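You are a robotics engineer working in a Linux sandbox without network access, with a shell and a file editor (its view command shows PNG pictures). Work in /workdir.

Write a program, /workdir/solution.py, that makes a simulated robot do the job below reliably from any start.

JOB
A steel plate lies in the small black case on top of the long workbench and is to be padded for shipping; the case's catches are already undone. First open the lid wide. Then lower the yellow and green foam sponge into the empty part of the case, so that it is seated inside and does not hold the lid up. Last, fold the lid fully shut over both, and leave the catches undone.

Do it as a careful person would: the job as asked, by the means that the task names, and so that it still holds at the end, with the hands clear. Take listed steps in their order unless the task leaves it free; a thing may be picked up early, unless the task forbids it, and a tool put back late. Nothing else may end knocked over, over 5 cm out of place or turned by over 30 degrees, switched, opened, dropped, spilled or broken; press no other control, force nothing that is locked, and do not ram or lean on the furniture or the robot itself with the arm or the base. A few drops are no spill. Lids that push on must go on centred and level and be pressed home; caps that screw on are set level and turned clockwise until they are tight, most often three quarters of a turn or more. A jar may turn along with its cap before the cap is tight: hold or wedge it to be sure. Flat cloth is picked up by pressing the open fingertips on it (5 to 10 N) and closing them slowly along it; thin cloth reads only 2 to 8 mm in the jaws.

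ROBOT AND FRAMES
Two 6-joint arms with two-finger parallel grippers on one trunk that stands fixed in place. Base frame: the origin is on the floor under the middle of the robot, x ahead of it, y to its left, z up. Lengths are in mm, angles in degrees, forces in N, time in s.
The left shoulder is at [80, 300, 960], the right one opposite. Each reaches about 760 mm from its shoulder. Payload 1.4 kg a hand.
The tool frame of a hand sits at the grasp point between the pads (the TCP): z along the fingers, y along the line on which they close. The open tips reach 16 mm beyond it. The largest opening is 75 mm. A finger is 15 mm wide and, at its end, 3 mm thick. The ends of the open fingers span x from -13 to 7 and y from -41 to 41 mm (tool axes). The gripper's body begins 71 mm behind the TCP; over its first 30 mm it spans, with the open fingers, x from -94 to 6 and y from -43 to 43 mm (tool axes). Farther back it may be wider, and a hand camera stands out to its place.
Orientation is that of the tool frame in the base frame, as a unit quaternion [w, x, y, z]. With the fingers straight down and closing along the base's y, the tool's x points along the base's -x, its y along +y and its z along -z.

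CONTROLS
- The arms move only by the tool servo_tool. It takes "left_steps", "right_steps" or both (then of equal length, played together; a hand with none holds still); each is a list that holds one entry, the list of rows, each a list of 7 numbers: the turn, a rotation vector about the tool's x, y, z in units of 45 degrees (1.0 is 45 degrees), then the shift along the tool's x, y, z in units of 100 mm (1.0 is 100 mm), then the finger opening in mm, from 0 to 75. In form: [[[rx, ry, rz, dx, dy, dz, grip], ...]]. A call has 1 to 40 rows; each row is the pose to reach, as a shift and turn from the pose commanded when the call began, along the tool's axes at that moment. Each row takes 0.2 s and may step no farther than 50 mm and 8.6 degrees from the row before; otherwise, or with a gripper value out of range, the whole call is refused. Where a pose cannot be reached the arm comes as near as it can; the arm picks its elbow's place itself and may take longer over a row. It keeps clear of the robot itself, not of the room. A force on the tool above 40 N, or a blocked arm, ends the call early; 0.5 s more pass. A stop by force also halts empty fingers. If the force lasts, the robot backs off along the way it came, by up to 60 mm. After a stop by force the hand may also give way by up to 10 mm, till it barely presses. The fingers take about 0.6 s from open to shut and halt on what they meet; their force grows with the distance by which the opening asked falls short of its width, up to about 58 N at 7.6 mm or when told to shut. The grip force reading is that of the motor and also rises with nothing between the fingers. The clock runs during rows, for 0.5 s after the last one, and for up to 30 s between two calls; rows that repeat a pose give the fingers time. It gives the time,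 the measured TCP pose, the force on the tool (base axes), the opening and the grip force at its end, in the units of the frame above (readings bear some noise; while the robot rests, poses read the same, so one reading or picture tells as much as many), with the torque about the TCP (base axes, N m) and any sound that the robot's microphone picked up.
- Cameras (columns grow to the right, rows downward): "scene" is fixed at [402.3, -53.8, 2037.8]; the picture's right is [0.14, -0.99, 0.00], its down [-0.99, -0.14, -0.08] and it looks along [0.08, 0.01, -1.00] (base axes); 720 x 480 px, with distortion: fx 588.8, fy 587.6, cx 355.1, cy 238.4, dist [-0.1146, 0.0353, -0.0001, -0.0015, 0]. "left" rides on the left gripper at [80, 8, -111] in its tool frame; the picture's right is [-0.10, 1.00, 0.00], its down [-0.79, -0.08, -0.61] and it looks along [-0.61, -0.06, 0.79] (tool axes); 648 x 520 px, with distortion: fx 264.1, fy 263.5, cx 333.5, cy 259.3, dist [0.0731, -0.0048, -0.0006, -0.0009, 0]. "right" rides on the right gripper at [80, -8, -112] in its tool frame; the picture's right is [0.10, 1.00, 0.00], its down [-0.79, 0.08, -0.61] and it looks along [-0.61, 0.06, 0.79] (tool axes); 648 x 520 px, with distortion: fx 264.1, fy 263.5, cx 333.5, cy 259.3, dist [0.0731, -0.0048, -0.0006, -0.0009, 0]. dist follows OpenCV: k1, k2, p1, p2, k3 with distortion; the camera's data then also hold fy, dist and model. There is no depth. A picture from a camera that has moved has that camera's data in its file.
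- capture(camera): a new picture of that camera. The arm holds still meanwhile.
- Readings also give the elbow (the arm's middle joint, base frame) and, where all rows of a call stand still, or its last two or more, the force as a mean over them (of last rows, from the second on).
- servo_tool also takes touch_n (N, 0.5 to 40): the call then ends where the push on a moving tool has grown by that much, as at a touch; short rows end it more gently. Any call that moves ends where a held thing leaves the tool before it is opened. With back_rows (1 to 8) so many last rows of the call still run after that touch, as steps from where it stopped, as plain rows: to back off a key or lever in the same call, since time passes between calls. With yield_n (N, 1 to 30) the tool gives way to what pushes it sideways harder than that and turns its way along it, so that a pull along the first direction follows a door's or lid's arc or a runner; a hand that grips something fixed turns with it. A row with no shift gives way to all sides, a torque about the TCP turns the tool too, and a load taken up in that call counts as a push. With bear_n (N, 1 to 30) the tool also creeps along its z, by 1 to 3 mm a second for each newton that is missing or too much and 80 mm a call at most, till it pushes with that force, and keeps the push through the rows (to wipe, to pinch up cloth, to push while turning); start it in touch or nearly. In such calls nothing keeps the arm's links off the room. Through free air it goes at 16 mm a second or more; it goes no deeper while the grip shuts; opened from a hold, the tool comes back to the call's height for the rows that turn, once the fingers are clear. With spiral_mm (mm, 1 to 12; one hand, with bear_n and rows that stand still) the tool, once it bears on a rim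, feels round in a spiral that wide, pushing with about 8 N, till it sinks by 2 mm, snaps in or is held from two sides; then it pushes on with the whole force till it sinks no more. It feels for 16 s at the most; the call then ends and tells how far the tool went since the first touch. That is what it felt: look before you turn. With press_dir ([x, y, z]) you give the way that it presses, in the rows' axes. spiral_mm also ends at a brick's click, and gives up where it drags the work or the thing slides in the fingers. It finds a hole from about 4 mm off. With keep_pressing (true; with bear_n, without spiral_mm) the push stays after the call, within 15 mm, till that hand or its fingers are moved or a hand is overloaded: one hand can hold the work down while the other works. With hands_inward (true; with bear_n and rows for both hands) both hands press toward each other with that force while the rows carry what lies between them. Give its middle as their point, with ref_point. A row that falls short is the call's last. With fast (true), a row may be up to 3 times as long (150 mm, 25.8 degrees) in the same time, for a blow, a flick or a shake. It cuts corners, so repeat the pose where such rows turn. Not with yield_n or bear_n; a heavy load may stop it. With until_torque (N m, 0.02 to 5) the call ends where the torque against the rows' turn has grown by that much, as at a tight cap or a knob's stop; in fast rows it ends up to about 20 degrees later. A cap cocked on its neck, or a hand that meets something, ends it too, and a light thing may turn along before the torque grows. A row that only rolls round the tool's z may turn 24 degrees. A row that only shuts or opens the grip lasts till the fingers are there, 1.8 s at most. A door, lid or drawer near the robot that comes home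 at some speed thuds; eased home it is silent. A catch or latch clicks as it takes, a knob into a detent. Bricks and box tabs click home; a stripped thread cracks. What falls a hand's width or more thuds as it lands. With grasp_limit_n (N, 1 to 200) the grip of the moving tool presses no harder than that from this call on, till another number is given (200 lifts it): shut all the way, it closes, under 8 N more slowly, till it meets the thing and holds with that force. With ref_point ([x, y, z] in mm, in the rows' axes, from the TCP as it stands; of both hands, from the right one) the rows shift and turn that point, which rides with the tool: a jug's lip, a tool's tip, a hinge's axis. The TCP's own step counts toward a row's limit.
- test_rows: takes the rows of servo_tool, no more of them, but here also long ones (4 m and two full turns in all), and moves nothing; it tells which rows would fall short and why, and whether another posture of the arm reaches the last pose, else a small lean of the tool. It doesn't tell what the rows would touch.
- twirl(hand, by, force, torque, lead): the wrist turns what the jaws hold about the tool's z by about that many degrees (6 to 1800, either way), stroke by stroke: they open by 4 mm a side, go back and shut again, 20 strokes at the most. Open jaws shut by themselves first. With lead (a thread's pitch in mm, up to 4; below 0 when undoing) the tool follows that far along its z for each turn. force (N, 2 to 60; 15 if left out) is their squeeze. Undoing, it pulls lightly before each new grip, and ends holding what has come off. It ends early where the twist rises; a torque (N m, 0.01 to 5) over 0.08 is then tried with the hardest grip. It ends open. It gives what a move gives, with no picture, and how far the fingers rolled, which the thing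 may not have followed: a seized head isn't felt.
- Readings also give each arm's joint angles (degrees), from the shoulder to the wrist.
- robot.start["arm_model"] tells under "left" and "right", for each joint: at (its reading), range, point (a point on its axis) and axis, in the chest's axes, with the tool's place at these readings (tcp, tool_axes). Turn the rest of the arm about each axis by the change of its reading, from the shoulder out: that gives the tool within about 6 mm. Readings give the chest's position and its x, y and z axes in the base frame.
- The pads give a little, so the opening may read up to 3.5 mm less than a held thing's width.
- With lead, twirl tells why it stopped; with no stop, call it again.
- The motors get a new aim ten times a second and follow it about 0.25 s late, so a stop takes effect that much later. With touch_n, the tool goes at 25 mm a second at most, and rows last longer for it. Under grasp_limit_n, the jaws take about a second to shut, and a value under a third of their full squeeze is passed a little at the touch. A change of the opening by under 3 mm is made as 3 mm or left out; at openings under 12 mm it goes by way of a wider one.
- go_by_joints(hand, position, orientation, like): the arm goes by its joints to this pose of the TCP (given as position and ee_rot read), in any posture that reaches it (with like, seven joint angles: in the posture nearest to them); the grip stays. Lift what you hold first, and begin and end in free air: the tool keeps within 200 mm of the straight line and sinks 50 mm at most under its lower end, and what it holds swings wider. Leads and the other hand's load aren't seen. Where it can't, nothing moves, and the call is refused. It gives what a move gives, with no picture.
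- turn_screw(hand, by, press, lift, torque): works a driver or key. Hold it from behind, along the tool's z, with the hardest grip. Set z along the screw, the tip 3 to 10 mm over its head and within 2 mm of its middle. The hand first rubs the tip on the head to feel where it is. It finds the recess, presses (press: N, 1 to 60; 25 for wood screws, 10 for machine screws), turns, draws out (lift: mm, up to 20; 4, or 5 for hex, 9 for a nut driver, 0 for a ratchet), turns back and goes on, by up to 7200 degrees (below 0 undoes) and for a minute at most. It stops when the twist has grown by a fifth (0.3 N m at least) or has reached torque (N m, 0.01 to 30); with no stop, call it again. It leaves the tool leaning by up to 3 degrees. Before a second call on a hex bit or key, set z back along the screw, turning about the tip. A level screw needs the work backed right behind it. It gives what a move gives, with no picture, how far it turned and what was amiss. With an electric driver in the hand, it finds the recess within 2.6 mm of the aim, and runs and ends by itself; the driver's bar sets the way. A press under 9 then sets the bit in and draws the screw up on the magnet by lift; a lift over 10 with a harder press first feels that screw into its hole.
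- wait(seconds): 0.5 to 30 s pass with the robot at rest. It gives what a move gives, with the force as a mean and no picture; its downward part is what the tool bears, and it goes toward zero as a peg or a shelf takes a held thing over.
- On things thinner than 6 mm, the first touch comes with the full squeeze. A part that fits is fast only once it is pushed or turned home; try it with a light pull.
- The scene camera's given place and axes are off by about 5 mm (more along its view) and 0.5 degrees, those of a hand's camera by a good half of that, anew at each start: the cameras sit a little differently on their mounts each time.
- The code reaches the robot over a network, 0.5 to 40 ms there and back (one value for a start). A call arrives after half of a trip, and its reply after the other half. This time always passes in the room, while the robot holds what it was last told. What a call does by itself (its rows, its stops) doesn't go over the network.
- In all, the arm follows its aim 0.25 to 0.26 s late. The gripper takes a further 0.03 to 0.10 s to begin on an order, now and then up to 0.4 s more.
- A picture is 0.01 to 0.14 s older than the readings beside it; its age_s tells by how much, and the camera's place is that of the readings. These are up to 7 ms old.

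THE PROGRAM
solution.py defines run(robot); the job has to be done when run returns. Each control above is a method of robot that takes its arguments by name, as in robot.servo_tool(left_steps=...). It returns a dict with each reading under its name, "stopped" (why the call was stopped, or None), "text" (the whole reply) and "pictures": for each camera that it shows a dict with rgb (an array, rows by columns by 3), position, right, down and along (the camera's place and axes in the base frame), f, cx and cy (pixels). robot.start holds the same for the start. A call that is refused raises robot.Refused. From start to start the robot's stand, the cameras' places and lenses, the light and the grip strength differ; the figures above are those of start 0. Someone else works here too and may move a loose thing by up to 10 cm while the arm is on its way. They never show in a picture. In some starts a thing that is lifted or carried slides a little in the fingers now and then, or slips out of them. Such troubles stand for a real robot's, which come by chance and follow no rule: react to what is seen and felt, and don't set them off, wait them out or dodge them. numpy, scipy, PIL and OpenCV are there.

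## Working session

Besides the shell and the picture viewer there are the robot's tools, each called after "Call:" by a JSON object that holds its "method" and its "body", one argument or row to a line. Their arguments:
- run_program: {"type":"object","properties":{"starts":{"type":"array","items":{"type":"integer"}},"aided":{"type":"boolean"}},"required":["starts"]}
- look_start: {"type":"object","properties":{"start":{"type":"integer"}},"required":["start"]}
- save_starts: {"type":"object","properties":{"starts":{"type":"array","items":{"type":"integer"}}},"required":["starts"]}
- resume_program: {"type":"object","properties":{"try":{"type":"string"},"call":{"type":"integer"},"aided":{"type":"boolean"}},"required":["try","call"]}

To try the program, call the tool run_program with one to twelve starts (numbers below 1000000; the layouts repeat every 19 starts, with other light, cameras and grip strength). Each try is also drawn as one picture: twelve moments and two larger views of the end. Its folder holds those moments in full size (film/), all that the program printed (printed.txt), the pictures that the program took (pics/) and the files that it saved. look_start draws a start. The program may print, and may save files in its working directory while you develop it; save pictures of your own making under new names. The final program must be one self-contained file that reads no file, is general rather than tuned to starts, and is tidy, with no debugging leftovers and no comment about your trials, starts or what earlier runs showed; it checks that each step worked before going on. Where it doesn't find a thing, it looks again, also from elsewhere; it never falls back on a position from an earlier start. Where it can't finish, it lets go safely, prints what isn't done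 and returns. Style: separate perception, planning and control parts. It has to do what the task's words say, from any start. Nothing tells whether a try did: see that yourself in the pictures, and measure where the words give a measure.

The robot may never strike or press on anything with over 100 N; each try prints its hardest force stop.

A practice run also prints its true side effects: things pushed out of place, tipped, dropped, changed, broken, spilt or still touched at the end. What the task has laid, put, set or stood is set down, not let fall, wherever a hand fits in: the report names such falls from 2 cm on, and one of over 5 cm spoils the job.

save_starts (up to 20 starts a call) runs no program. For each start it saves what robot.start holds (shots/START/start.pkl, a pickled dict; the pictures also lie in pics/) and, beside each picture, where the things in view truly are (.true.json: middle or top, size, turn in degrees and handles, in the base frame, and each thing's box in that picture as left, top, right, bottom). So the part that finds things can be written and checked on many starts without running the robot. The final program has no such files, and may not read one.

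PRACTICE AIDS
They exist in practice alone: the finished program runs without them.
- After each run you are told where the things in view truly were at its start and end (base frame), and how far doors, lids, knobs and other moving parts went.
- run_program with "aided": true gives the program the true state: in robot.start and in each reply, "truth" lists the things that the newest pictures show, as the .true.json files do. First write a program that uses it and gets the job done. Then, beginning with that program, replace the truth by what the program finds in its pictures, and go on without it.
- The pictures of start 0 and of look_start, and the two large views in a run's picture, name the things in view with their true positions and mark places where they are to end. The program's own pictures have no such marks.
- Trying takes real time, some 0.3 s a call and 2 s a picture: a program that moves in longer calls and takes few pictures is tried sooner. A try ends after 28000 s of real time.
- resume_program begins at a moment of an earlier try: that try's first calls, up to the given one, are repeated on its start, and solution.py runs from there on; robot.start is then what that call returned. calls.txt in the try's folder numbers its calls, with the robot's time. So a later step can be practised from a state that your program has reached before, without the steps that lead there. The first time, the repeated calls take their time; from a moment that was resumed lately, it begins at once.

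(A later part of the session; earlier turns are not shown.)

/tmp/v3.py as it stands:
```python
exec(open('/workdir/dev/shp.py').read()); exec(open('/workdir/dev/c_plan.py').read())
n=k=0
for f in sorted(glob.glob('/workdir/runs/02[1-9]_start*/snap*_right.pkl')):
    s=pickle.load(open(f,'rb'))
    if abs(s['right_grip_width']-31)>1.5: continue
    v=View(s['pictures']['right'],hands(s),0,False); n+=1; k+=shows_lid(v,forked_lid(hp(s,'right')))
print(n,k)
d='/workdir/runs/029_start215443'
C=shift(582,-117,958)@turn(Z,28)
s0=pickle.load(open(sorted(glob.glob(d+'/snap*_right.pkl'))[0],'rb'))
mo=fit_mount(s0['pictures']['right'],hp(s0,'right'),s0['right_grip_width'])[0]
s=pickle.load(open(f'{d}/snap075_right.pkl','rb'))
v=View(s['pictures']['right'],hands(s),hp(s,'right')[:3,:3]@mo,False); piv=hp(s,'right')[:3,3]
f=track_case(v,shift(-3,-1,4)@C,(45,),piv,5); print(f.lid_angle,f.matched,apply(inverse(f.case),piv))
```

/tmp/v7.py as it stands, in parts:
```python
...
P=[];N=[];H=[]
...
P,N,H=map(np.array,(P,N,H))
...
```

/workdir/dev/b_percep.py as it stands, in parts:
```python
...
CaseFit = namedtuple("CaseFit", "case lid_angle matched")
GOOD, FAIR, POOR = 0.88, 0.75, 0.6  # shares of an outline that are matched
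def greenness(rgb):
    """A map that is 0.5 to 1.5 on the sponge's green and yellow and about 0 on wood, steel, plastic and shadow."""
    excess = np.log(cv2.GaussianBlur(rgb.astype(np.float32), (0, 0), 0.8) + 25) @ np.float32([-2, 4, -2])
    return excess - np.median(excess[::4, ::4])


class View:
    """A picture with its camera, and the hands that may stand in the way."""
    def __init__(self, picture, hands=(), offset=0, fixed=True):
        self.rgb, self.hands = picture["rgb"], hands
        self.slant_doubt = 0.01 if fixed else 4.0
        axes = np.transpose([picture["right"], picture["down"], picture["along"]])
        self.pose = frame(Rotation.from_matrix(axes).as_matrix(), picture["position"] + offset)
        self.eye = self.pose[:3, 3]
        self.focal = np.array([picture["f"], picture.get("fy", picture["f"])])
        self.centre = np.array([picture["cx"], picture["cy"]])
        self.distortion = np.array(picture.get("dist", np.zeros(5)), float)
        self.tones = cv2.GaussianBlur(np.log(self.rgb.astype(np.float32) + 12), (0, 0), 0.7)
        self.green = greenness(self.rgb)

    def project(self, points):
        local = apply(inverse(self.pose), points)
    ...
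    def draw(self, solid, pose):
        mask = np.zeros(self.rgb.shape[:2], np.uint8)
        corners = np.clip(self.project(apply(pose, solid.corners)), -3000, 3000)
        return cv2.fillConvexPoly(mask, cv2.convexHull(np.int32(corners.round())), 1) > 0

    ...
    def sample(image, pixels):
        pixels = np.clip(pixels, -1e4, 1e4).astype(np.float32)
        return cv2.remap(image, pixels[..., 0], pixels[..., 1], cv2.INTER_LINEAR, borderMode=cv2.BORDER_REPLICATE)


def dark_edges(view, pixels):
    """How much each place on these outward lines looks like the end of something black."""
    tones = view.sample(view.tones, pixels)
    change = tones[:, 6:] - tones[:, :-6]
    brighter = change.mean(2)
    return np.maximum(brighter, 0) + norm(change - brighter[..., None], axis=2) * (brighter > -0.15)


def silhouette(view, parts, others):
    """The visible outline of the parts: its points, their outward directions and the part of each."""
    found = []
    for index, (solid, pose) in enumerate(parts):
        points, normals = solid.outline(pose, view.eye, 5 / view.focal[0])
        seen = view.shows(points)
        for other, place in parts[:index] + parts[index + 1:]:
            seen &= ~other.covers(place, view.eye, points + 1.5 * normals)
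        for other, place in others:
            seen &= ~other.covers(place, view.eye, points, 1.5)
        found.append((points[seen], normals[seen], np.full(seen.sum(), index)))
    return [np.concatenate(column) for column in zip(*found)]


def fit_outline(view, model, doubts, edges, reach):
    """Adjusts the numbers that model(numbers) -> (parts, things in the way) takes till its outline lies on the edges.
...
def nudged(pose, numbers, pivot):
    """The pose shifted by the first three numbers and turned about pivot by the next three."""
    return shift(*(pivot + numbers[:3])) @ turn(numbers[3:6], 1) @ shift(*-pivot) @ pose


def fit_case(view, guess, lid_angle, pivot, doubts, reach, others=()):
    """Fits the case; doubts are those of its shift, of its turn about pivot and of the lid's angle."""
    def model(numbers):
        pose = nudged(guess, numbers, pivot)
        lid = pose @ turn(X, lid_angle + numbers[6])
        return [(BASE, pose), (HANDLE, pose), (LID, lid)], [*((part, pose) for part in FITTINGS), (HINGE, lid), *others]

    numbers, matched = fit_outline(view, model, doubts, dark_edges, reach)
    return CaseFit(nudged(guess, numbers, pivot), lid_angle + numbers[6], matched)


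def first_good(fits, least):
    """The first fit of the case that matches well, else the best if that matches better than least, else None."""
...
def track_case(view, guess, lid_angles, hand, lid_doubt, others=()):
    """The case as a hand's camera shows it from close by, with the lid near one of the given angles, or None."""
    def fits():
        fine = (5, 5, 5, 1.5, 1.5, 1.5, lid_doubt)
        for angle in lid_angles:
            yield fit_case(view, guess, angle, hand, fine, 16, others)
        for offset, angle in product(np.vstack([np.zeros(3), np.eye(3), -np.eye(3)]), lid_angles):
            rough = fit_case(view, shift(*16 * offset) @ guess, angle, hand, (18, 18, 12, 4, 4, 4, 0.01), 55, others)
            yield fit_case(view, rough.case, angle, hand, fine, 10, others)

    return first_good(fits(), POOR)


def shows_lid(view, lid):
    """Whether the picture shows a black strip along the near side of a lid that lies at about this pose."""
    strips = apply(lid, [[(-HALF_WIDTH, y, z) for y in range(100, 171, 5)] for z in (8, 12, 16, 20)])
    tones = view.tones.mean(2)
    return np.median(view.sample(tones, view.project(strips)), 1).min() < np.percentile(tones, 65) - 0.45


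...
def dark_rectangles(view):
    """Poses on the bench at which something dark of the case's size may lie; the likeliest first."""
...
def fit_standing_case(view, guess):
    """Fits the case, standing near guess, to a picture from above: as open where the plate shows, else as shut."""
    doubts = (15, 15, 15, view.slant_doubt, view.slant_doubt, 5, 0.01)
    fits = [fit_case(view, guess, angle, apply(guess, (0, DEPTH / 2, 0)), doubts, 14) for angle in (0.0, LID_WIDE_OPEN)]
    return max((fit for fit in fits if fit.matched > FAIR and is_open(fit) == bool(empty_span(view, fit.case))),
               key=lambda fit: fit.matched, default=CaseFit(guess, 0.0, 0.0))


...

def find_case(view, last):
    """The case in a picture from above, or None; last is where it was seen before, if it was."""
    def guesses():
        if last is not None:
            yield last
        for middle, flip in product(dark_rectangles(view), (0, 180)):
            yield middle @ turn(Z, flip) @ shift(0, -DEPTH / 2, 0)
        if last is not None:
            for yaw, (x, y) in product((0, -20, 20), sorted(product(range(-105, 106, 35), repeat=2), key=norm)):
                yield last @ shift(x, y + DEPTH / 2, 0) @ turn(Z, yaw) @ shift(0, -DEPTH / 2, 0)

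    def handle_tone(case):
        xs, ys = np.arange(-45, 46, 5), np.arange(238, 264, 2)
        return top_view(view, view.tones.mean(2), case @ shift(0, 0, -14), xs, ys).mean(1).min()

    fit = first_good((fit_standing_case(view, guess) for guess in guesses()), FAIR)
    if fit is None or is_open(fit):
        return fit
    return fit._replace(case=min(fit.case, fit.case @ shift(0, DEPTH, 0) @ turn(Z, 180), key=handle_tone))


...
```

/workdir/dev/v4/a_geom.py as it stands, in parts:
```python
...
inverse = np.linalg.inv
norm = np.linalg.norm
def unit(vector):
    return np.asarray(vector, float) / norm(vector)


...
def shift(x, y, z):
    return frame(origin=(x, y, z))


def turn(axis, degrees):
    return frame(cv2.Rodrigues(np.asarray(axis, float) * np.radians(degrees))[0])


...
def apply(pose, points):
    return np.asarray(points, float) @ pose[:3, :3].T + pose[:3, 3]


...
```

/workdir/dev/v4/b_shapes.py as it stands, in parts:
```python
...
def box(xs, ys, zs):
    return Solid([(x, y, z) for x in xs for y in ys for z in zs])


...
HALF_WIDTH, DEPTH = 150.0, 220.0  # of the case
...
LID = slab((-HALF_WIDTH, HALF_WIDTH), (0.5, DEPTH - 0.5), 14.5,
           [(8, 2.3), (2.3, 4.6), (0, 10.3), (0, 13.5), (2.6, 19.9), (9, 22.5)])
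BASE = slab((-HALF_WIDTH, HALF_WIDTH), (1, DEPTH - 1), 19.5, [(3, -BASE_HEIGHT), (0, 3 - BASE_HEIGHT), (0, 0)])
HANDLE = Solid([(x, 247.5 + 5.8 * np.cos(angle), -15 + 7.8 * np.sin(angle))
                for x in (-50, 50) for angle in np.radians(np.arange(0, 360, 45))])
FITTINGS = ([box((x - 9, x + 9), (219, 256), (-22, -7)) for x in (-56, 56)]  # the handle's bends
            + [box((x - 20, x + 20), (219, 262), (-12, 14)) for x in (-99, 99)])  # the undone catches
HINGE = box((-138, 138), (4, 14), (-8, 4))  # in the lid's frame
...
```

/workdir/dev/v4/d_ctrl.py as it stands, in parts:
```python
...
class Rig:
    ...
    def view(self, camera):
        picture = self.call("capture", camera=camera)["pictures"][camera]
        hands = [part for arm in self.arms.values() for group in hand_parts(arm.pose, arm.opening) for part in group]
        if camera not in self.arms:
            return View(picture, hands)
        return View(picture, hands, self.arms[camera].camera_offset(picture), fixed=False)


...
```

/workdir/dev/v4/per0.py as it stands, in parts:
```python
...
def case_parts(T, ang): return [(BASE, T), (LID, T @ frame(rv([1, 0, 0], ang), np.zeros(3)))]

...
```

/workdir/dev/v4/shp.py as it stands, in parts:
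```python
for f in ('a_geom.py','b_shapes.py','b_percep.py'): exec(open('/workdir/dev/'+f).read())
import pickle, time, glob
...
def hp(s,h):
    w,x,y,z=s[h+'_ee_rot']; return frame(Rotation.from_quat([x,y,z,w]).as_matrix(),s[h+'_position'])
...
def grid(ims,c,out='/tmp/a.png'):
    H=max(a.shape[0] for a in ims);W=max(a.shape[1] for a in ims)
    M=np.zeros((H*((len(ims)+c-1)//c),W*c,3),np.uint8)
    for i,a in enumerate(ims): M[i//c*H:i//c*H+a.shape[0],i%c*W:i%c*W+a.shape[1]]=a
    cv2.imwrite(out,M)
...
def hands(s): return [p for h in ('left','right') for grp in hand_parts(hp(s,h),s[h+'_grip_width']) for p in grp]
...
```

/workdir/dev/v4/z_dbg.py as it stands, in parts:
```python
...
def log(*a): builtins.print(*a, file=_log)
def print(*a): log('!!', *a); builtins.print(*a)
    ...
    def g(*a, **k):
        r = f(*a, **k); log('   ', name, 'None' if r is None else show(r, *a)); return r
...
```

```bash
cd /workdir; cat > dev/bench_run.py <<'E'
exec(open('/workdir/dev/shp.py').read()); exec(open('/workdir/dev/c_plan.py').read())
import sys
from multiprocessing import Pool
B=pickle.load(open('/tmp/bench.pkl','rb'))
kinds=sys.argv[1].split(','); N=int(sys.argv[2])
AX=np.vstack([np.eye(3),-np.eye(3)])
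def work(a):
    i,b=a; rng=np.random.default_rng(i)
    s=pickle.load(open(b['f'],'rb')); cam=b['cam']; P=hp(s,cam); piv=P[:3,3]
    v=View(s['pictures'][cam],hands(s),P[:3,:3]@b['mo'],False)
    G=nudged(b['ref'],rng.normal(size=6)*[12,12,10,2.5,4.5,2.5],piv)
    fine=(5,5,5,1.5,1.5,1.5,b['ld']); ang=b['ang']
    def err(f): return norm(apply(inverse(f.case),piv)-apply(inverse(b['ref']),piv))
    def two(g,d=(18,18,12,4,4,4,.01),r=55):
        return fit_case(v,fit_case(v,g,ang,piv,d,r).case,ang,piv,fine,10)
    out={}
    def rec(name,gen):
        o=[]
        for f in gen:
            o.append((f.matched,err(f),f))
            if f.matched>GOOD: break
        out[name]=[x[:2] for x in o]; return max(o,key=lambda x:x[0])[2]
    def s0():
        yield fit_case(v,G,ang,piv,fine,16)
        for o in np.vstack([np.zeros(3),AX]): yield two(shift(*16*o)@G)
    best=rec('s0',s0())
    if best.matched<=GOOD:
        rec('around',(two(shift(*16*o)@best.case) for o in AX))
        rec('far',(two(shift(*32*o)@G) for o in AX))
        rec('rot',(two(nudged(G,np.r_[0,0,0,7*o],piv)) for o in AX))
        rec('orbit',(two(nudged(best.case,np.r_[25*o,np.degrees(np.cross(unit(apply(best.case,(0,110,0))-v.eye),-25*o))/norm(apply(best.case,(0,110,0))-v.eye)],piv)) for o in AX))
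        rec('wide',(two(shift(*16*o)@G,(25,25,25,7,7,7,.01),90) for o in np.vstack([np.zeros(3),AX])[:6]))
    return b['kind'],out
jobs=[b for b in B if b['kind'] in kinds and b['m']>GOOD]; jobs=[(i,jobs[i*7%len(jobs)] if len(jobs)%7 else jobs[i%len(jobs)]) for i in range(N)]
with Pool(2) as p: R=p.map(work,jobs,1)
for kind in kinds:
    r=[o for k,o in R if k==kind]
    print(kind,len(r),'s0 tries',np.mean([len(o['s0']) for o in r]).round(1),'wrong GOOD',[tuple(np.round(o['s0'][-1],2)) for o in r if o['s0'][-1][0]>GOOD and o['s0'][-1][1]>8])
    for o in r:
        if len(o)>1: print('  ',' | '.join('%s %.2f/%.0f n%d'%(k,*max(x),len(x)) for k,x in o.items()))
E
time OMP_NUM_THREADS=1 OPENBLAS_NUM_THREADS=1 timeout 570 python3 dev/bench_run.py front,hook,side,high 200
```

```text
front 52 s0 tries 4.6 wrong GOOD []
   s0 0.77/26 n8 | around 0.99/0 n6 | far 0.75/25 n6 | rot 0.75/26 n6 | orbit 0.99/0 n6 | wide 0.77/25 n6
   s0 0.76/25 n8 | around 0.95/1 n6 | far 0.79/25 n6 | rot 0.78/28 n6 | orbit 0.97/3 n2 | wide 0.77/26 n6
   s0 0.58/17 n8 | around 0.98/1 n6 | far 0.57/20 n6 | rot 0.98/0 n2 | orbit 0.59/14 n6 | wide 0.98/1 n1
   s0 0.80/27 n8 | around 0.78/27 n6 | far 0.75/32 n6 | rot 0.76/27 n6 | orbit 0.75/23 n6 | wide 0.79/26 n6
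   s0 0.58/19 n8 | around 0.96/0 n6 | far 0.63/17 n6 | rot 0.65/25 n6 | orbit 0.61/21 n6 | wide 0.59/31 n6
   s0 0.76/26 n8 | around 0.79/25 n6 | far 0.66/35 n6 | rot 0.65/26 n6 | orbit 0.78/26 n6 | wide 0.74/25 n6
   s0 0.69/22 n8 | around 0.66/30 n6 | far 0.96/1 n6 | rot 0.66/24 n6 | orbit 0.65/24 n6 | wide 0.66/23 n6
   s0 0.63/27 n8 | around 0.67/27 n6 | far 0.98/1 n6 | rot 0.62/31 n6 | orbit 0.73/28 n6 | wide 0.56/48 n6
   s0 0.66/10 n8 | around 0.64/11 n6 | far 0.64/27 n6 | rot 0.56/8 n6 | orbit 0.65/11 n6 | wide 0.64/14 n6
hook 52 s0 tries 2.6 wrong GOOD [(np.float64(0.94), np.float64(10.82)), (np.float64(0.88), np.float64(10.39)), (np.float64(0.91), np.float64(24.63)), (np.float64(0.89), np.float64(9.9)), (np.float64(0.94), np.float64(9.33)), (np.float64(0.92), np.float64(8.32)), (np.float64(0.95), np.float64(11.93)), (np.float64(0.91), np.float64(10.19)), (np.float64(0.93), np.float64(11.95)), (np.float64(0.89), np.float64(15.32)), (np.float64(0.91), np.float64(29.45)), (np.float64(0.94), np.float64(11.78)), (np.float64(0.94), np.float64(9.24)), (np.float64(0.9), np.float64(19.38)), (np.float64(0.93), np.float64(9.93)), (np.float64(0.95), np.float64(11.15)), (np.float64(0.93), np.float64(10.19)), (np.float64(0.92), np.float64(23.88)), (np.float64(0.92), np.float64(13.68)), (np.float64(0.98), np.float64(8.52)), (np.float64(0.93), np.float64(9.19))]
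   s0 0.82/28 n8 | around 0.95/14 n2 | far 0.92/15 n2 | rot 0.81/31 n6 | orbit 0.97/3 n2 | wide 0.80/44 n6
   s0 0.62/43 n8 | around 0.97/1 n4 | far 0.92/63 n5 | rot 0.81/32 n6 | orbit 0.95/10 n4 | wide 0.72/53 n6
   s0 0.80/33 n8 | around 0.88/23 n3 | far 0.97/13 n4 | rot 0.95/15 n3 | orbit 0.98/2 n4 | wide 0.89/18 n1
side 54 s0 tries 3.4 wrong GOOD [(np.float64(0.93), np.float64(34.63)), (np.float64(0.94), np.float64(17.72)), (np.float64(0.92), np.float64(8.93)), (np.float64(0.96), np.float64(22.27)), (np.float64(0.96), np.float64(14.41)), (np.float64(0.95), np.float64(9.46)), (np.float64(0.95), np.float64(19.76)), (np.float64(0.95), np.float64(9.71)), (np.float64(0.89), np.float64(20.74)), (np.float64(0.96), np.float64(16.57)), (np.float64(0.9), np.float64(12.07))]
   s0 0.67/19 n8 | around 0.96/27 n4 | far 0.68/20 n6 | rot 0.89/18 n1 | orbit 0.91/21 n4 | wide 0.95/3 n1
   s0 0.73/21 n8 | around 0.73/23 n6 | far 0.70/38 n6 | rot 0.95/2 n2 | orbit 0.71/12 n6 | wide 0.74/33 n6
   s0 0.72/14 n8 | around 0.92/1 n2 | far 0.90/7 n4 | rot 0.92/1 n1 | orbit 0.92/3 n4 | wide 0.92/1 n1
   s0 0.77/12 n8 | around 0.95/10 n1 | far 0.73/22 n6 | rot 0.95/11 n2 | orbit 0.97/8 n1 | wide 0.97/6 n1
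   s0 0.74/64 n8 | around 0.79/53 n6 | far 0.91/2 n2 | rot 0.78/32 n6 | orbit 0.74/61 n6 | wide 0.89/2 n1
   s0 0.78/7 n8 | around 0.91/6 n1 | far 0.73/28 n6 | rot 0.91/5 n2 | orbit 0.89/6 n1 | wide 0.77/28 n6
high 42 s0 tries 2.2 wrong GOOD [(np.float64(0.95), np.float64(8.41)), (np.float64(0.93), np.float64(16.52)), (np.float64(0.94), np.float64(8.78)), (np.float64(0.97), np.float64(15.1)), (np.float64(0.93), np.float64(10.53)), (np.float64(0.89), np.float64(11.85)), (np.float64(0.94), np.float64(8.17)), (np.float64(0.92), np.float64(12.34)), (np.float64(0.95), np.float64(19.34)), (np.float64(0.93), np.float64(9.32)), (np.float64(0.97), np.float64(12.95)), (np.float64(0.96), np.float64(13.58)), (np.float64(0.94), np.float64(15.67)), (np.float64(0.93), np.float64(13.71)), (np.float64(0.92), np.float64(19.36)), (np.float64(0.95), np.float64(9.14)), (np.float64(0.95), np.float64(12.62)), (np.float64(0.96), np.float64(13.32)), (np.float64(0.94), np.float64(9.7)), (np.float64(0.92), np.float64(10.84)), (np.float64(0.9), np.float64(13.37)), (np.float64(0.96), np.float64(8.14))]
   s0 0.86/14 n8 | around 0.87/13 n6 | far 0.74/29 n6 | rot 0.91/3 n5 | orbit 0.90/14 n2 | wide 0.87/14 n6
real	1m39.071s
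user	3m14.980s
sys	0m0.919s
```

```bash
cd /workdir; cat > dev/bench_run2.py <<'E'
exec(open('/workdir/dev/shp.py').read()); exec(open('/workdir/dev/c_plan.py').read())
import sys
from multiprocessing import Pool
B=pickle.load(open('/tmp/bench.pkl','rb'))
kinds=sys.argv[1].split(','); N=int(sys.argv[2])
AX=np.vstack([np.eye(3),-np.eye(3)])
def fit2(view, guess, lid_angle, pivot, doubts, reach, handle=True):
    def model(numbers):
        pose = nudged(guess, numbers, pivot); lid = pose @ turn(X, lid_angle + numbers[6])
        return [(BASE, pose), (LID, lid)], [*((part, pose) for part in FITTINGS), (HINGE, lid), (box((-60,60),(219,256),(-24,-6)),pose)]
    numbers, matched = fit_outline(view, model, doubts, dark_edges, reach)
    return CaseFit(nudged(guess, numbers, pivot), lid_angle + numbers[6], matched)
def work(a):
    i,b=a; rng=np.random.default_rng(i)
    s=pickle.load(open(b['f'],'rb')); cam=b['cam']; P=hp(s,cam); piv=P[:3,3]
    v=View(s['pictures'][cam],hands(s),P[:3,:3]@b['mo'],False)
    G=nudged(b['ref'],rng.normal(size=6)*[12,12,10,2.5,4.5,2.5],piv)
    fine=(5,5,5,1.5,1.5,1.5,b['ld']); ang=b['ang']; D=(18,18,12,4,4,4,.01)
    def err(f): return norm(apply(inverse(f.case),piv)-apply(inverse(b['ref']),piv))
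    def two(g,d=D,r=55): return fit_case(v,fit_case(v,g,ang,piv,d,r).case,ang,piv,fine,10)
    out={}
    def rec(k,f): out[k]=(f.matched,err(f)); return f
    base=rec('base',two(G))
    rec('twice',two(fit_case(v,G,ang,piv,D,55).case))
    nh=fit2(v,G,ang,piv,D,55)
    rec('nohandle',fit_case(v,nh.case,ang,piv,fine,10))
    rec('nohandle+',two(nh.case,D,25))
    to=unit(v.eye-apply(G,(0,110,0)))
    rec('near30',two(shift(*30*to)@G))
    rec('near60',two(shift(*60*to)@G))
    rec('base>near30',two(shift(*30*to)@base.case))
    rec('base>near15',two(shift(*15*to)@base.case,D,30))
    rec('base>far30',two(shift(*-30*to)@base.case))
    rec('loose',two(G,(30,30,30,8,8,8,.01)))
    rec('looser',two(fit_case(v,G,ang,piv,(30,30,30,8,8,8,.01),55).case,(30,30,30,8,8,8,.01),30))
    return b['kind'],out
jobs=[b for b in B if b['kind'] in kinds and b['m']>GOOD]; jobs=[(i,jobs[i%len(jobs)]) for i in range(N)]
with Pool(2) as p: R=p.map(work,jobs,1)
for kind in kinds:
    r=[o for k,o in R if k==kind]; print(kind,len(r))
    for k in r[0]:
        A=np.array([o[k] for o in r]); g=A[:,0]>GOOD; bf=np.array([o['base'][0]<=GOOD for o in r])
        print('   %-12s good %.2f  (of base fails %.2f) err of good: med %.1f p90 %.1f'%(k,g.mean(),g[bf].mean(),np.median(A[g,1]),np.percentile(A[g,1],90)))
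E
time OMP_NUM_THREADS=1 OPENBLAS_NUM_THREADS=1 timeout 570 python3 dev/bench_run2.py front,hook,side,high 212
```

```text
front 56
   base         good 0.29  (of base fails 0.00) err of good: med 0.9 p90 2.5
   twice        good 0.21  (of base fails 0.00) err of good: med 0.4 p90 1.3
   nohandle     good 0.57  (of base fails 0.53) err of good: med 1.2 p90 3.9
   nohandle+    good 0.59  (of base fails 0.50) err of good: med 0.8 p90 2.7
   near30       good 0.18  (of base fails 0.12) err of good: med 1.0 p90 4.0
   near60       good 0.02  (of base fails 0.00) err of good: med 1.2 p90 1.2
   base>near30  good 0.07  (of base fails 0.05) err of good: med 0.7 p90 0.8
   base>near15  good 0.29  (of base fails 0.00) err of good: med 0.6 p90 1.2
numpy/_core/fromnumeric.py:3860: RuntimeWarning: Mean of empty slice.
  return _methods._mean(a, axis=axis, dtype=dtype,
numpy/_core/_methods.py:144: RuntimeWarning: invalid value encountered in scalar divide
  ret = ret.dtype.type(ret / rcount)
Traceback (most recent call last):
  File "/workdir/dev/bench_run2.py", line 43, in <module>
    print('   %-12s good %.2f  (of base fails %.2f) err of good: med %.1f p90 %.1f'%(k,g.mean(),g[bf].mean(),np.median(A[g,1]),np.percentile(A[g,1],90)))
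                                                                                                                               ~~~~~~~~~~~~~^^^^^^^^^^^
IndexError: index -1 is out of bounds for axis 0 with size 0

real	4m43.092s
user	9m17.050s
sys	0m1.195s
```

```bash
cd /workdir; python3 - <<'E'
s=open('dev/bench_run2.py').read()
a=s.index('def fit2'); b=s.index('def work')
s=s[:a]+'''def black_edges(view,pixels):
    tones=view.sample(view.tones,pixels)
    grey=tones.max(2)
    inner=cv2.blur(grey,(13,1),anchor=(12,0),borderType=cv2.BORDER_REPLICATE)[:,:-6]
    return dark_edges(view,pixels)*np.clip((view.ref-inner)/.4,.1,1)
def fit2(view, guess, lid_angle, pivot, doubts, reach, handle=True, edges=dark_edges):
    def model(numbers):
        pose = nudged(guess, numbers, pivot); lid = pose @ turn(X, lid_angle + numbers[6])
        if handle: return [(BASE, pose), (HANDLE, pose), (LID, lid)], [*((part, pose) for part in FITTINGS), (HINGE, lid)]
        return [(BASE, pose), (LID, lid)], [*((part, pose) for part in FITTINGS), (HINGE, lid), (box((-60,60),(219,256),(-24,-6)),pose)]
    numbers, matched = fit_outline(view, model, doubts, edges, reach)
    return CaseFit(nudged(guess, numbers, pivot), lid_angle + numbers[6], matched)
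'''+s[b:]
a=s.index("    rec('twice'"); b=s.index("    return b['kind'],out")
s=s[:a]+'''    v.ref=np.percentile(v.tones.mean(2),65)
    rec('black',fit_case(v,fit2(v,G,ang,piv,D,55,True,black_edges).case,ang,piv,fine,10))
    rec('nohandle',fit_case(v,fit2(v,G,ang,piv,D,55,False).case,ang,piv,fine,10))
    nb=fit2(v,G,ang,piv,D,55,False,black_edges)
    rec('noh+black',fit_case(v,nb.case,ang,piv,fine,10))
    if len(sys.argv)>3 and i<9:
        oth=lambda c:[(x,c) for x in FITTINGS]
        cv2.imwrite(f'/tmp/b{i}.png',np.hstack([draw(v,case_parts(c,ang),oth(c),1,(100,0,520,300)) for c in (G,base.case,nb.case)]))
'''+s[b:]
s=s.replace("np.median(A[g,1]),np.percentile(A[g,1],90)","np.median(np.r_[A[g,1],0]),np.percentile(np.r_[A[g,1],0],90)")
open('dev/bench_run3.py','w').write(s)
E
time OMP_NUM_THREADS=1 OPENBLAS_NUM_THREADS=1 timeout 570 python3 dev/bench_run3.py front 84 v; python3 -c "
import cv2,numpy as np
cv2.imwrite('/tmp/a.png',np.vstack([cv2.imread(f'/tmp/b{i}.png') for i in range(4)]))"
```

```text
front 84
   base         good 0.36  (of base fails 0.00) err of good: med 1.1 p90 2.8
   black        good 0.40  (of base fails 0.07) err of good: med 0.8 p90 2.8
   nohandle     good 0.57  (of base fails 0.41) err of good: med 1.0 p90 2.7
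   noh+black    good 0.76  (of base fails 0.65) err of good: med 1.0 p90 2.8
real	0m39.266s
user	1m16.401s
sys	0m0.354s
```

View /tmp/a.png

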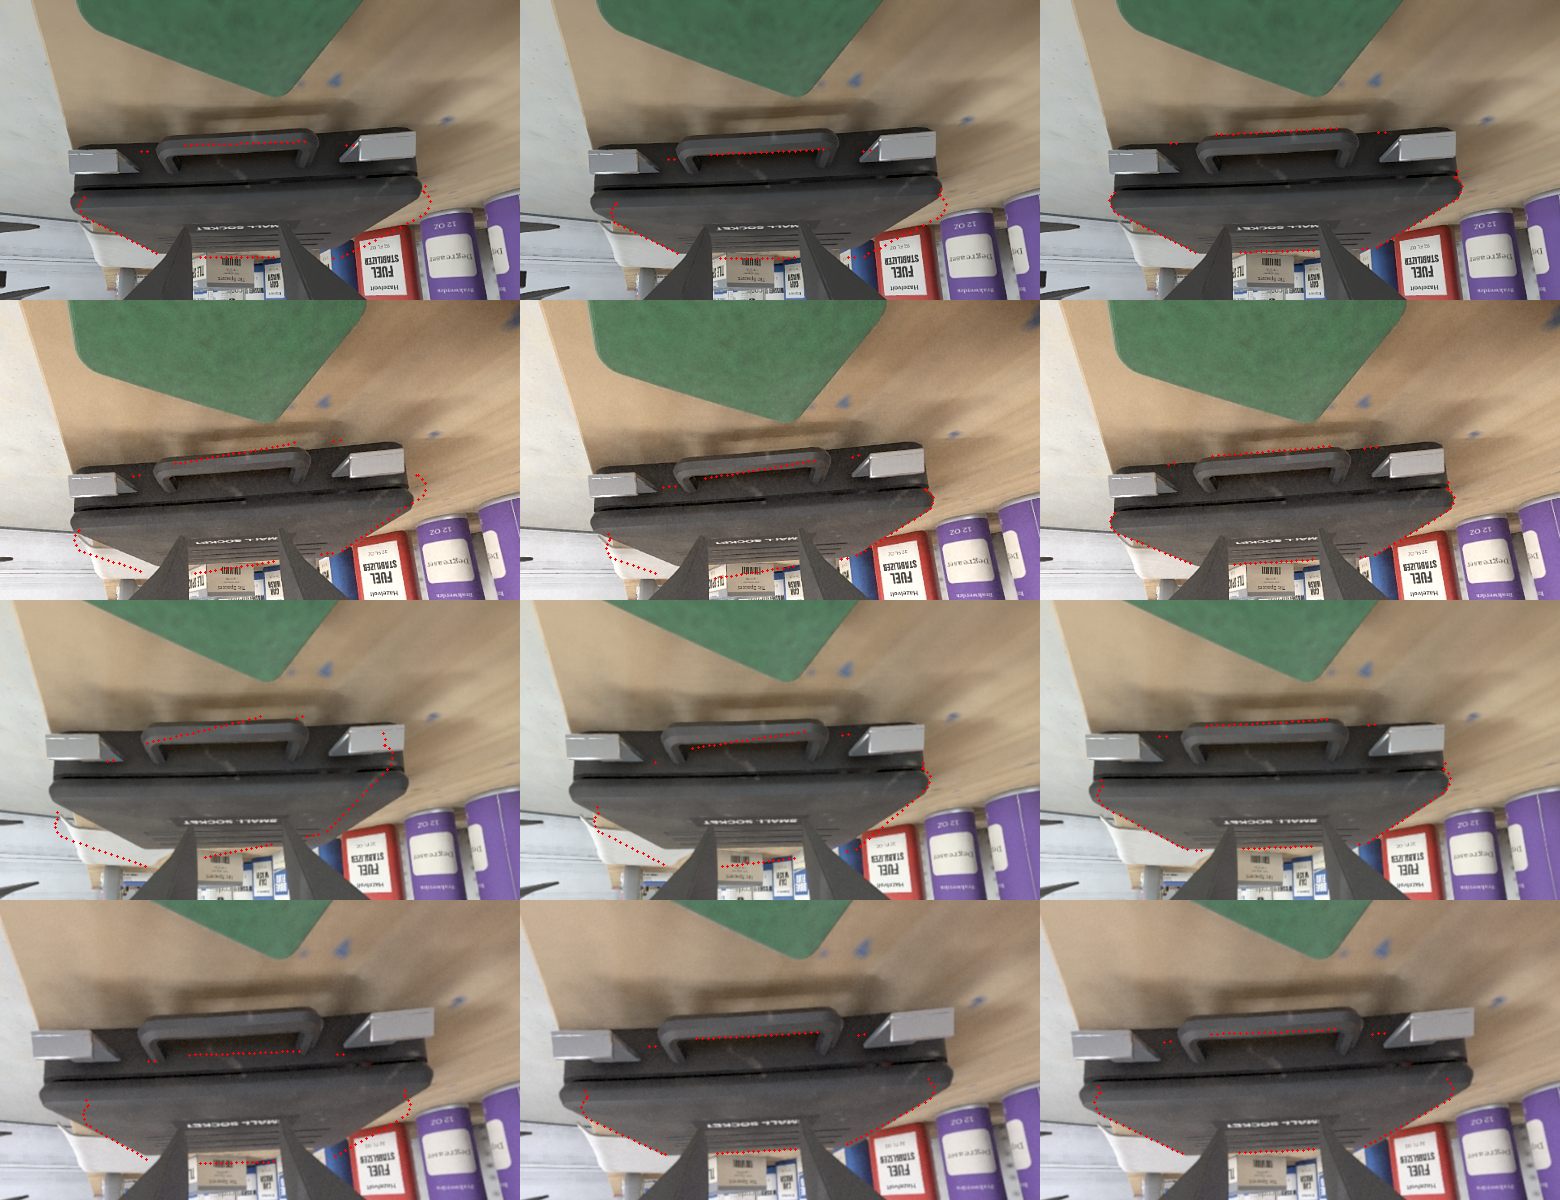

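```bash
cd /workdir; python3 - <<'E'
s=open('dev/bench_run3.py').read()
a=s.index("    rec('black'"); b=s.index("    return b['kind'],out")
s=s[:a]+'''    for lo,w in eval(sys.argv[3]):
        level=np.clip((v.ref-lo-v.tones.max(2))/w+.5,0,1).astype(np.float32)
        def edges(_,pixels):
            l=v.sample(level,pixels); return np.maximum(l[:,:-6]-l[:,6:],0)
        rec(f'mask {lo} {w}',fit_case(v,fit2(v,G,ang,piv,D,55,True,edges).case,ang,piv,fine,10))
    if i<4: cv2.imwrite(f'/tmp/b{b["kind"]}{i}.png',(level*255).astype(np.uint8))
'''+s[b:]
open('dev/bench_run4.py','w').write(s)
E
time OMP_NUM_THREADS=1 OPENBLAS_NUM_THREADS=1 timeout 570 python3 dev/bench_run4.py front,hook,side,high 212 '[(.2,.4),(.4,.4),(.6,.4),(.4,.8)]'
```

```text
front 56
   base         good 0.29  (of base fails 0.00) err of good: med 0.9 p90 2.4
   mask 0.2 0.4 good 0.84  (of base fails 0.93) err of good: med 1.3 p90 4.0
   mask 0.4 0.4 good 0.96  (of base fails 0.95) err of good: med 1.5 p90 3.1
   mask 0.6 0.4 good 0.70  (of base fails 0.68) err of good: med 2.3 p90 4.8
   mask 0.4 0.8 good 0.95  (of base fails 0.93) err of good: med 1.1 p90 3.6
hook 56
   base         good 0.71  (of base fails 0.00) err of good: med 6.7 p90 21.7
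   mask 0.2 0.4 good 0.46  (of base fails 0.31) err of good: med 9.2 p90 18.3
   mask 0.4 0.4 good 0.50  (of base fails 0.31) err of good: med 10.7 p90 21.0
   mask 0.6 0.4 good 0.36  (of base fails 0.12) err of good: med 10.0 p90 16.6
   mask 0.4 0.8 good 0.77  (of base fails 0.44) err of good: med 11.5 p90 20.5
side 56
   base         good 0.71  (of base fails 0.00) err of good: med 2.8 p90 10.2
   mask 0.2 0.4 good 0.73  (of base fails 0.31) err of good: med 6.1 p90 15.2
   mask 0.4 0.4 good 0.64  (of base fails 0.19) err of good: med 5.2 p90 17.7
   mask 0.6 0.4 good 0.32  (of base fails 0.12) err of good: med 6.0 p90 20.8
   mask 0.4 0.8 good 0.73  (of base fails 0.38) err of good: med 5.4 p90 16.2
high 44
   base         good 0.66  (of base fails 0.00) err of good: med 7.5 p90 13.0
   mask 0.2 0.4 good 0.84  (of base fails 0.53) err of good: med 8.2 p90 13.0
   mask 0.4 0.4 good 0.75  (of base fails 0.40) err of good: med 9.1 p90 13.9
   mask 0.6 0.4 good 0.25  (of base fails 0.13) err of good: med 9.5 p90 14.3
   mask 0.4 0.8 good 0.77  (of base fails 0.47) err of good: med 7.8 p90 13.2
real	2m6.084s
user	4m7.136s
sys	0m1.202s
```

```bash
cd /workdir/dev; python3 - <<'E'
p='b_percep.py'; s=open(p).read()
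s=s.replace('''        self.green = greenness(self.rgb)
''','''        self.green = greenness(self.rgb)
        self.light = float(np.percentile(self.tones.mean(2), 65))  # about the tone of the bench and the wall
''')
s=s.replace('''def silhouette(view, parts, others):''','''def black_edges(view, pixels):
    """Like dark_edges, but less exact and blind to the edges within black things and within light ones."""
    blackness = np.clip((view.light - view.sample(view.tones, pixels).max(2)) / 0.8, 0, 1)
    return np.maximum(blackness[:, :-6] - blackness[:, 6:], 0)


def silhouette(view, parts, others):''')
s=s.replace('def fit_case(view, guess, lid_angle, pivot, doubts, reach, others=()):','def fit_case(view, guess, lid_angle, pivot, doubts, reach, others=(), edges=dark_edges):')
s=s.replace('fit_outline(view, model, doubts, dark_edges, reach)\n    return CaseFit','fit_outline(view, model, doubts, edges, reach)\n    return CaseFit')
old=s[s.index('        fine = (5, 5, 5, 1.5, 1.5, 1.5, lid_doubt)'):s.index('    return first_good(fits(), POOR)')]
new='''        wide, fine = (18, 18, 12, 4, 4, 4, 0.01), (5, 5, 5, 1.5, 1.5, 1.5, lid_doubt)
        for angle in lid_angles:
            yield fit_case(view, guess, angle, hand, fine, 16, others)
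        offsets = 16 * np.vstack([np.zeros(3), np.eye(3), -np.eye(3)])
        for offset, angle, edges in product(offsets, lid_angles, (dark_edges, black_edges)):
            rough = fit_case(view, shift(*offset) @ guess, angle, hand, wide, 55, others, edges)
            yield fit_case(view, rough.case, angle, hand, fine, 10, others)

'''
s=s.replace(old,new)
s=s.replace('''    tones = view.tones.mean(2)
    return np.median(view.sample(tones, view.project(strips)), 1).min() < np.percentile(tones, 65) - 0.45''','''    return np.median(view.sample(view.tones, view.project(strips)).mean(2), 1).min() < view.light - 0.45''')
old=s[s.index('def find_case'):s.index('    def handle_tone')]
new='''def find_case(view, last):
    """The case in a picture from above, or None; last is where it was seen before, if it was."""
    def likely():
        if last is not None:
            yield last
        for middle, flip in product(dark_rectangles(view), (0, 180)):
            yield middle @ turn(Z, flip) @ shift(0, -DEPTH / 2, 0)

    def near_last():
        if last is not None:
            for yaw, (x, y) in product((0, -20, 20), sorted(product(range(-105, 106, 35), repeat=2), key=norm)):
                yield last @ shift(x, y + DEPTH / 2, 0) @ turn(Z, yaw) @ shift(0, -DEPTH / 2, 0)

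    def best_of(guesses):
        return first_good((fit_standing_case(view, guess) for guess in guesses), FAIR)

'''
s=s.replace(old,new)
s=s.replace("    fit = first_good((fit_standing_case(view, guess) for guess in guesses()), FAIR)\n","    fit = best_of(likely()) or best_of(near_last())\n")
open(p,'w').write(s)
E
cat > bench_run5.py <<'E'
exec(open('/workdir/dev/shp.py').read()); exec(open('/workdir/dev/c_plan.py').read())
import sys
from multiprocessing import Pool
B=pickle.load(open('/tmp/bench.pkl','rb'))
kinds=sys.argv[1].split(','); N=int(sys.argv[2]); K=float(sys.argv[3])
def work(a):
    i,b=a; rng=np.random.default_rng(i)
    s=pickle.load(open(b['f'],'rb')); cam=b['cam']; P=hp(s,cam); piv=P[:3,3]
    v=View(s['pictures'][cam],hands(s),P[:3,:3]@b['mo'],False)
    G=nudged(b['ref'],K*rng.normal(size=6)*[12,12,10,2.5,4.5,2.5],piv)
    t=time.time(); f=track_case(v,G,(b['ang'],),piv,b['ld'])
    return b['kind'],np.r_[f.matched,apply(inverse(f.case),piv)-apply(inverse(b['ref']),piv),time.time()-t] if f else np.r_[0,99,99,99,time.time()-t]
jobs=[b for b in B if b['kind'] in kinds and b['m']>GOOD]; jobs=[(i,jobs[i%len(jobs)]) for i in range(N)]
with Pool(2) as p: R=p.map(work,jobs,1)
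for kind in kinds:
    A=np.array([o for k,o in R if k==kind]); g=A[:,0]>GOOD
    print(kind,len(A),'good',g.sum(),'|err| med',np.median(abs(A[g,1:4]),0),'p90',np.percentile(abs(A[g,1:4]),90,0),'max',abs(A[g,1:4]).max(0),'t',A[:,4].mean().round(1)); print('   ',A[~g,:4].round(2).tolist())
E
export OMP_NUM_THREADS=1 OPENBLAS_NUM_THREADS=1; timeout 280 python3 bench_run5.py front,hook,side,high 318 1; timeout 280 python3 bench_run5.py hook,side,high 156 .35; python3 /tmp/v3.py | head -1
```

```text
front 84 good 83 |err| med [0.88 0.12 0.13] p90 [3.81 0.42 0.4 ] max [6.63 0.88 0.69] t 0.5
    [[0.0, 99.0, 99.0, 99.0]]
hook 84 good 79 |err| med [6.23 0.96 2.21] p90 [11.74 20.64  4.58] max [19.03 23.35  7.01] t 0.6
    [[0.82, 31.96, 13.22, -20.96], [0.85, 7.38, -1.31, -2.47], [0.77, -5.99, 25.85, 4.03], [0.83, -30.72, 1.29, 10.3], [0.85, 11.6, -1.37, -3.8]]
side 84 good 77 |err| med [1.99 2.25 1.37] p90 [10.02 10.14  7.81] max [18.23 16.35 14.6 ] t 0.8
    [[0.77, 29.82, 10.54, -10.22], [0.74, 46.88, 17.6, -13.45], [0.82, 6.22, -31.5, -5.14], [0.79, 0.63, -14.46, 6.23], [0.66, 5.43, 9.09, -14.66], [0.7, -19.95, -2.99, 6.98], [0.68, 9.81, 6.79, -16.02]]
high 66 good 65 |err| med [4.86 2.13 4.71] p90 [10.6   6.72  9.31] max [26.02 15.41 19.2 ] t 0.6
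    [[0.84, -2.06, 5.72, -6.03]]
hook 56 good 56 |err| med [2.5  0.39 1.07] p90 [6.07 0.78 1.92] max [ 9.42 23.54  2.93] t 0.2
    []
side 56 good 56 |err| med [1.77 1.74 1.13] p90 [4.44 4.16 3.46] max [7.94 6.53 5.48] t 0.2
    []
high 44 good 44 |err| med [2.87 2.   2.08] p90 [4.56 4.34 4.01] max [9.38 5.97 6.8 ] t 0.1
    []
146 146
```

```bash
cd /workdir; cat > /tmp/v10.py <<'E'
exec(open('/workdir/dev/shp.py').read()); exec(open('/workdir/dev/c_plan.py').read())
from multiprocessing import Pool
B=pickle.load(open('/tmp/bench.pkl','rb'))
def work(a):
    i,b=a; rng=np.random.default_rng(i)
    s=pickle.load(open(b['f'],'rb')); cam=b['cam']; P=hp(s,cam); piv=P[:3,3]
    v=View(s['pictures'][cam],hands(s),P[:3,:3]@b['mo'],False)
    G=nudged(b['ref'],.7*rng.normal(size=6)*[12,12,10,2.5,4.5,2.5],piv)
    f=track_case(v,G,(0,),piv,.01)
    if f is None: return
    e=apply(inverse(f.case),piv)-apply(inverse(b['ref']),piv)
    if abs(e[1])>6:
        print(b['f'][14:],round(b['m'],2),round(f.matched,2),'ref',apply(inverse(b['ref']),piv),'guess',apply(inverse(G),piv),'fit',apply(inverse(f.case),piv),flush=True)
        return [draw(v,case_parts(c,0),[(x,c) for x in FITTINGS],1.2,(0,0,648,330)) for c in (b['ref'],f.case)]
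jobs=[b for b in B if b['kind']=='hook' and b['m']>GOOD]; jobs=[(i,jobs[i%len(jobs)]) for i in range(112)]
with Pool(2) as p: R=[r for r in p.map(work,jobs,1) if r]
grid(sum(R[:3],[]),2)
E
OMP_NUM_THREADS=1 python3 /tmp/v10.py
```

```text
026_start5/snap012_left.pkl 0.94 0.91 ref [  2.43 235.06  58.73] guess [  2.15 264.52  49.7 ] fit [  1.94 257.26  54.75]
029_start16180/snap012_left.pkl 0.93 0.91 ref [  2.51 231.9   60.08] guess [ 16.88 233.15  57.65] fit [  6.93 253.95  57.33]
029_start326011/snap014_left.pkl 0.92 0.9 ref [ -1.53 238.02  63.35] guess [  7.07 244.15  59.59] fit [  3.6  261.26  60.94]
031_start402653/snap012_left.pkl 0.92 0.88 ref [  3.77 236.9   56.35] guess [ 30.29 251.05  48.23] fit [  9.74 257.34  52.44]
029_start93701/snap014_left.pkl 0.97 0.88 ref [ -1.23 233.02  62.77] guess [  1.09 239.9   57.04] fit [  4.5  255.52  59.02]
031_start402653/snap012_left.pkl 0.92 0.9 ref [  3.77 236.9   56.35] guess [ 11.41 233.51  47.68] fit [  9.32 257.8   53.46]
029_start5003/snap014_left.pkl 0.91 0.92 ref [-14.06 238.47  56.28] guess [-11.86 244.55  37.86] fit [-14.65 260.58  54.95]
031_start402653/snap012_left.pkl 0.92 0.92 ref [  3.77 236.9   56.35] guess [-13.01 235.66  48.46] fit [-14.88 262.84  61.92]
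029_start27182/snap014_left.pkl 1.0 0.91 ref [  1.25 231.85  60.85] guess [ 15.18 243.81  56.76] fit [  8.05 254.18  56.26]
```

View /tmp/a.png

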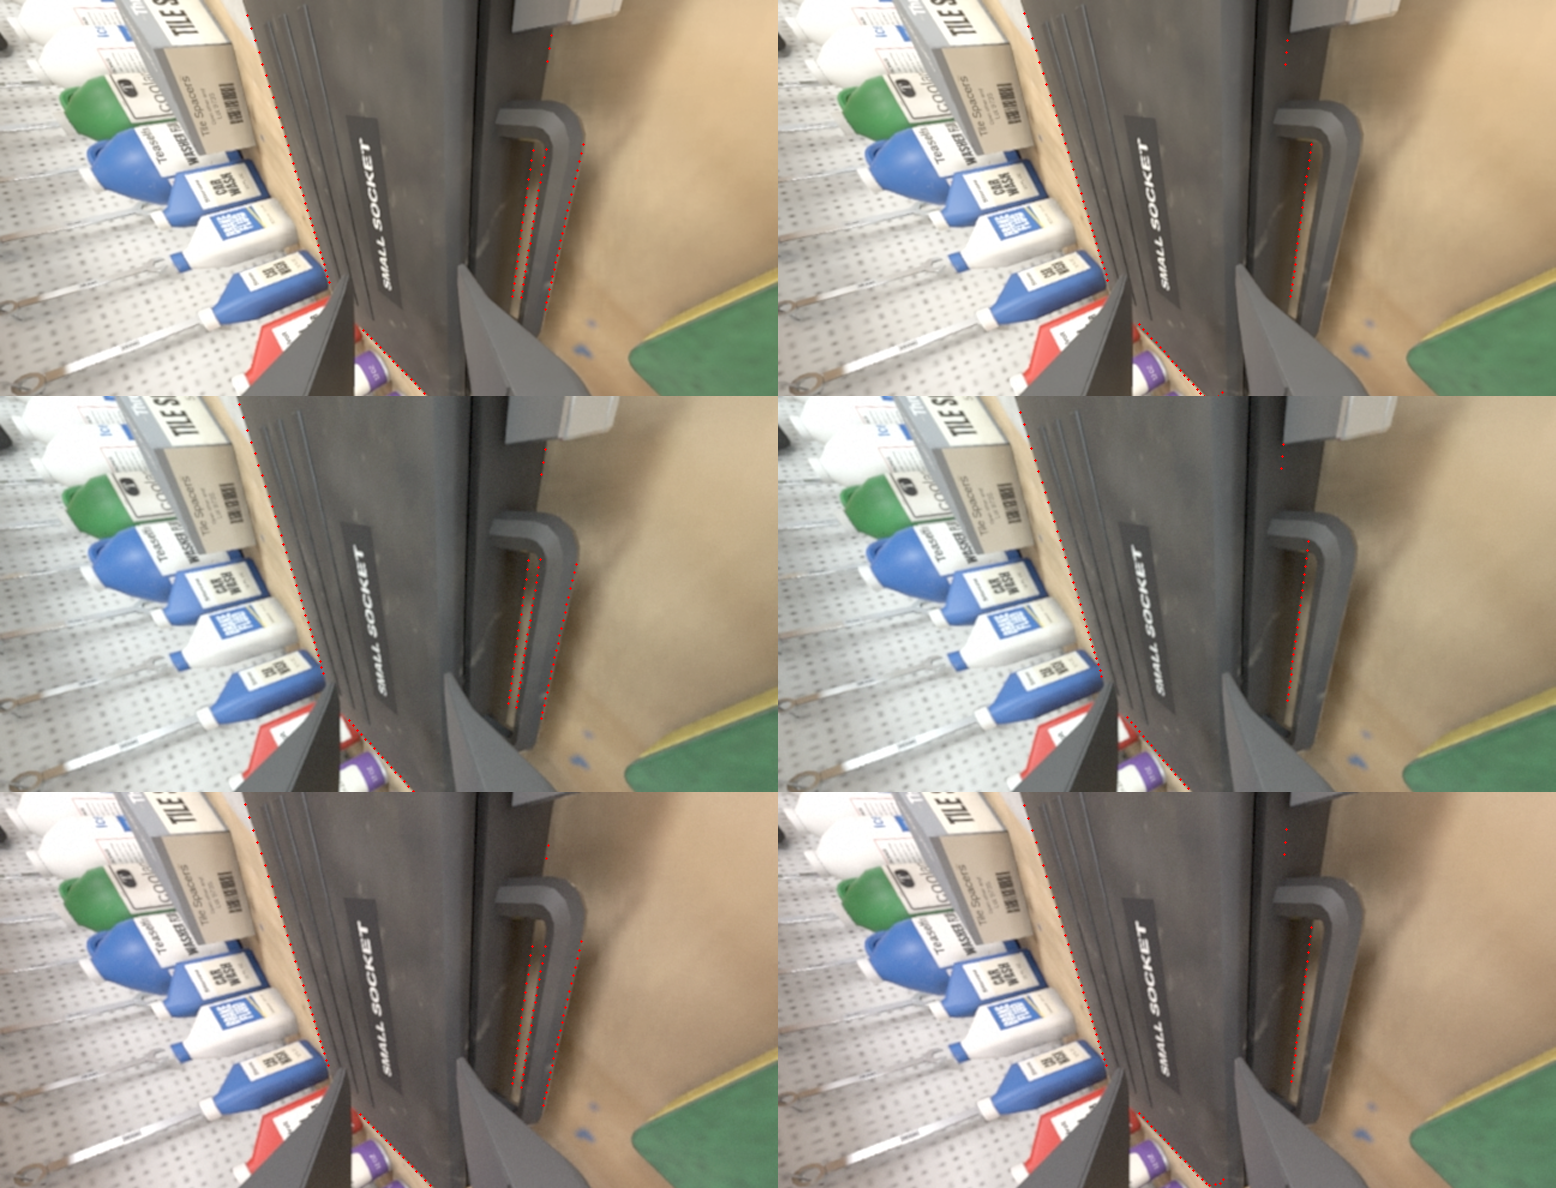

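```bash
cd /workdir; cat > /tmp/v11.py <<'E'
import glob,re,numpy as np,collections
K=collections.defaultdict(list)
for f in sorted(glob.glob('/workdir/runs/02[0-9]_start*/log.txt')+glob.glob('/workdir/runs/031*/log.txt')):
    last=''
    for l in open(f):
        if l.startswith('#'): last=l
        if 'track_case' in l and 'None' not in l:
            v=[float(x) for x in re.findall(r'-?\d+\.?\d*',l)]; t=v[8:]; side=last.split()[2]; g=float(re.search(r' g([\d.]+)',last).group(1)); a=v[6]
            if side=='l': k='front' if abs(g-50)<1 and t[1]>265 else 'hook' if abs(g-50)<1 else 'carry' if g>25 else 'nudge'
            else: k='swing' if g<40 else ('high' if a>60 else 'shut' if a<6 else 'low')+('1' if t[0]<-195 else '2')
            K[k].append((round(np.linalg.norm(v[:3]),1),round(np.linalg.norm(v[3:6]),1),f.split('/')[3]))
for k,r in K.items(): r.sort(reverse=True); print(k,len(r),'med',r[len(r)//2][0],[(float(a),float(b),c) for a,b,c in r[:4]])
E
python3 /tmp/v11.py
```

```text
shut1 85 med 8.8 [(32.6, 3.3, '028_start3'), (28.2, 4.3, '020_start17'), (28.0, 4.2, '020_start17'), (23.6, 5.6, '020_start27')]
front 54 med 8.4 [(24.6, 2.9, '026_start5'), (24.5, 3.2, '027_start5'), (24.5, 3.1, '028_start5'), (24.3, 3.2, '023_start5')]
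hook 107 med 3.0 [(23.0, 2.4, '031_start528491'), (16.1, 0.4, '021_start40417'), (14.4, 1.0, '026_start4'), (13.8, 1.1, '023_start4')]
low2 53 med 1.7 [(6.1, 0.4, '031_start528491'), (4.9, 0.7, '029_start82519'), (4.0, 0.1, '029_start16180'), (3.8, 0.2, '021_start123457')]
swing 170 med 4.2 [(22.5, 3.9, '020_start17'), (16.2, 1.4, '029_start60221'), (14.1, 3.9, '023_start5'), (14.0, 3.7, '026_start5')]
carry 58 med 7.6 [(26.1, 5.3, '021_start40417'), (26.0, 7.2, '029_start49157'), (25.9, 5.5, '023_start4'), (25.8, 5.5, '028_start4')]
high1 32 med 5.7 [(28.3, 2.8, '021_start31415'), (21.9, 2.3, '020_start27'), (19.4, 6.2, '020_start17'), (17.2, 5.0, '021_start123457')]
high2 32 med 1.3 [(4.3, 0.3, '020_start22'), (4.2, 0.5, '020_start17'), (2.9, 1.0, '029_start16180'), (2.9, 0.5, '028_start3')]
shut2 2 med 31.1 [(31.3, 5.7, '021_start31415'), (31.1, 5.8, '021_start31415')]
nudge 22 med 4.5 [(19.9, 6.8, '026_start4'), (18.9, 3.5, '028_start3'), (18.8, 3.6, '026_start3'), (18.7, 3.5, '026_start3')]
```

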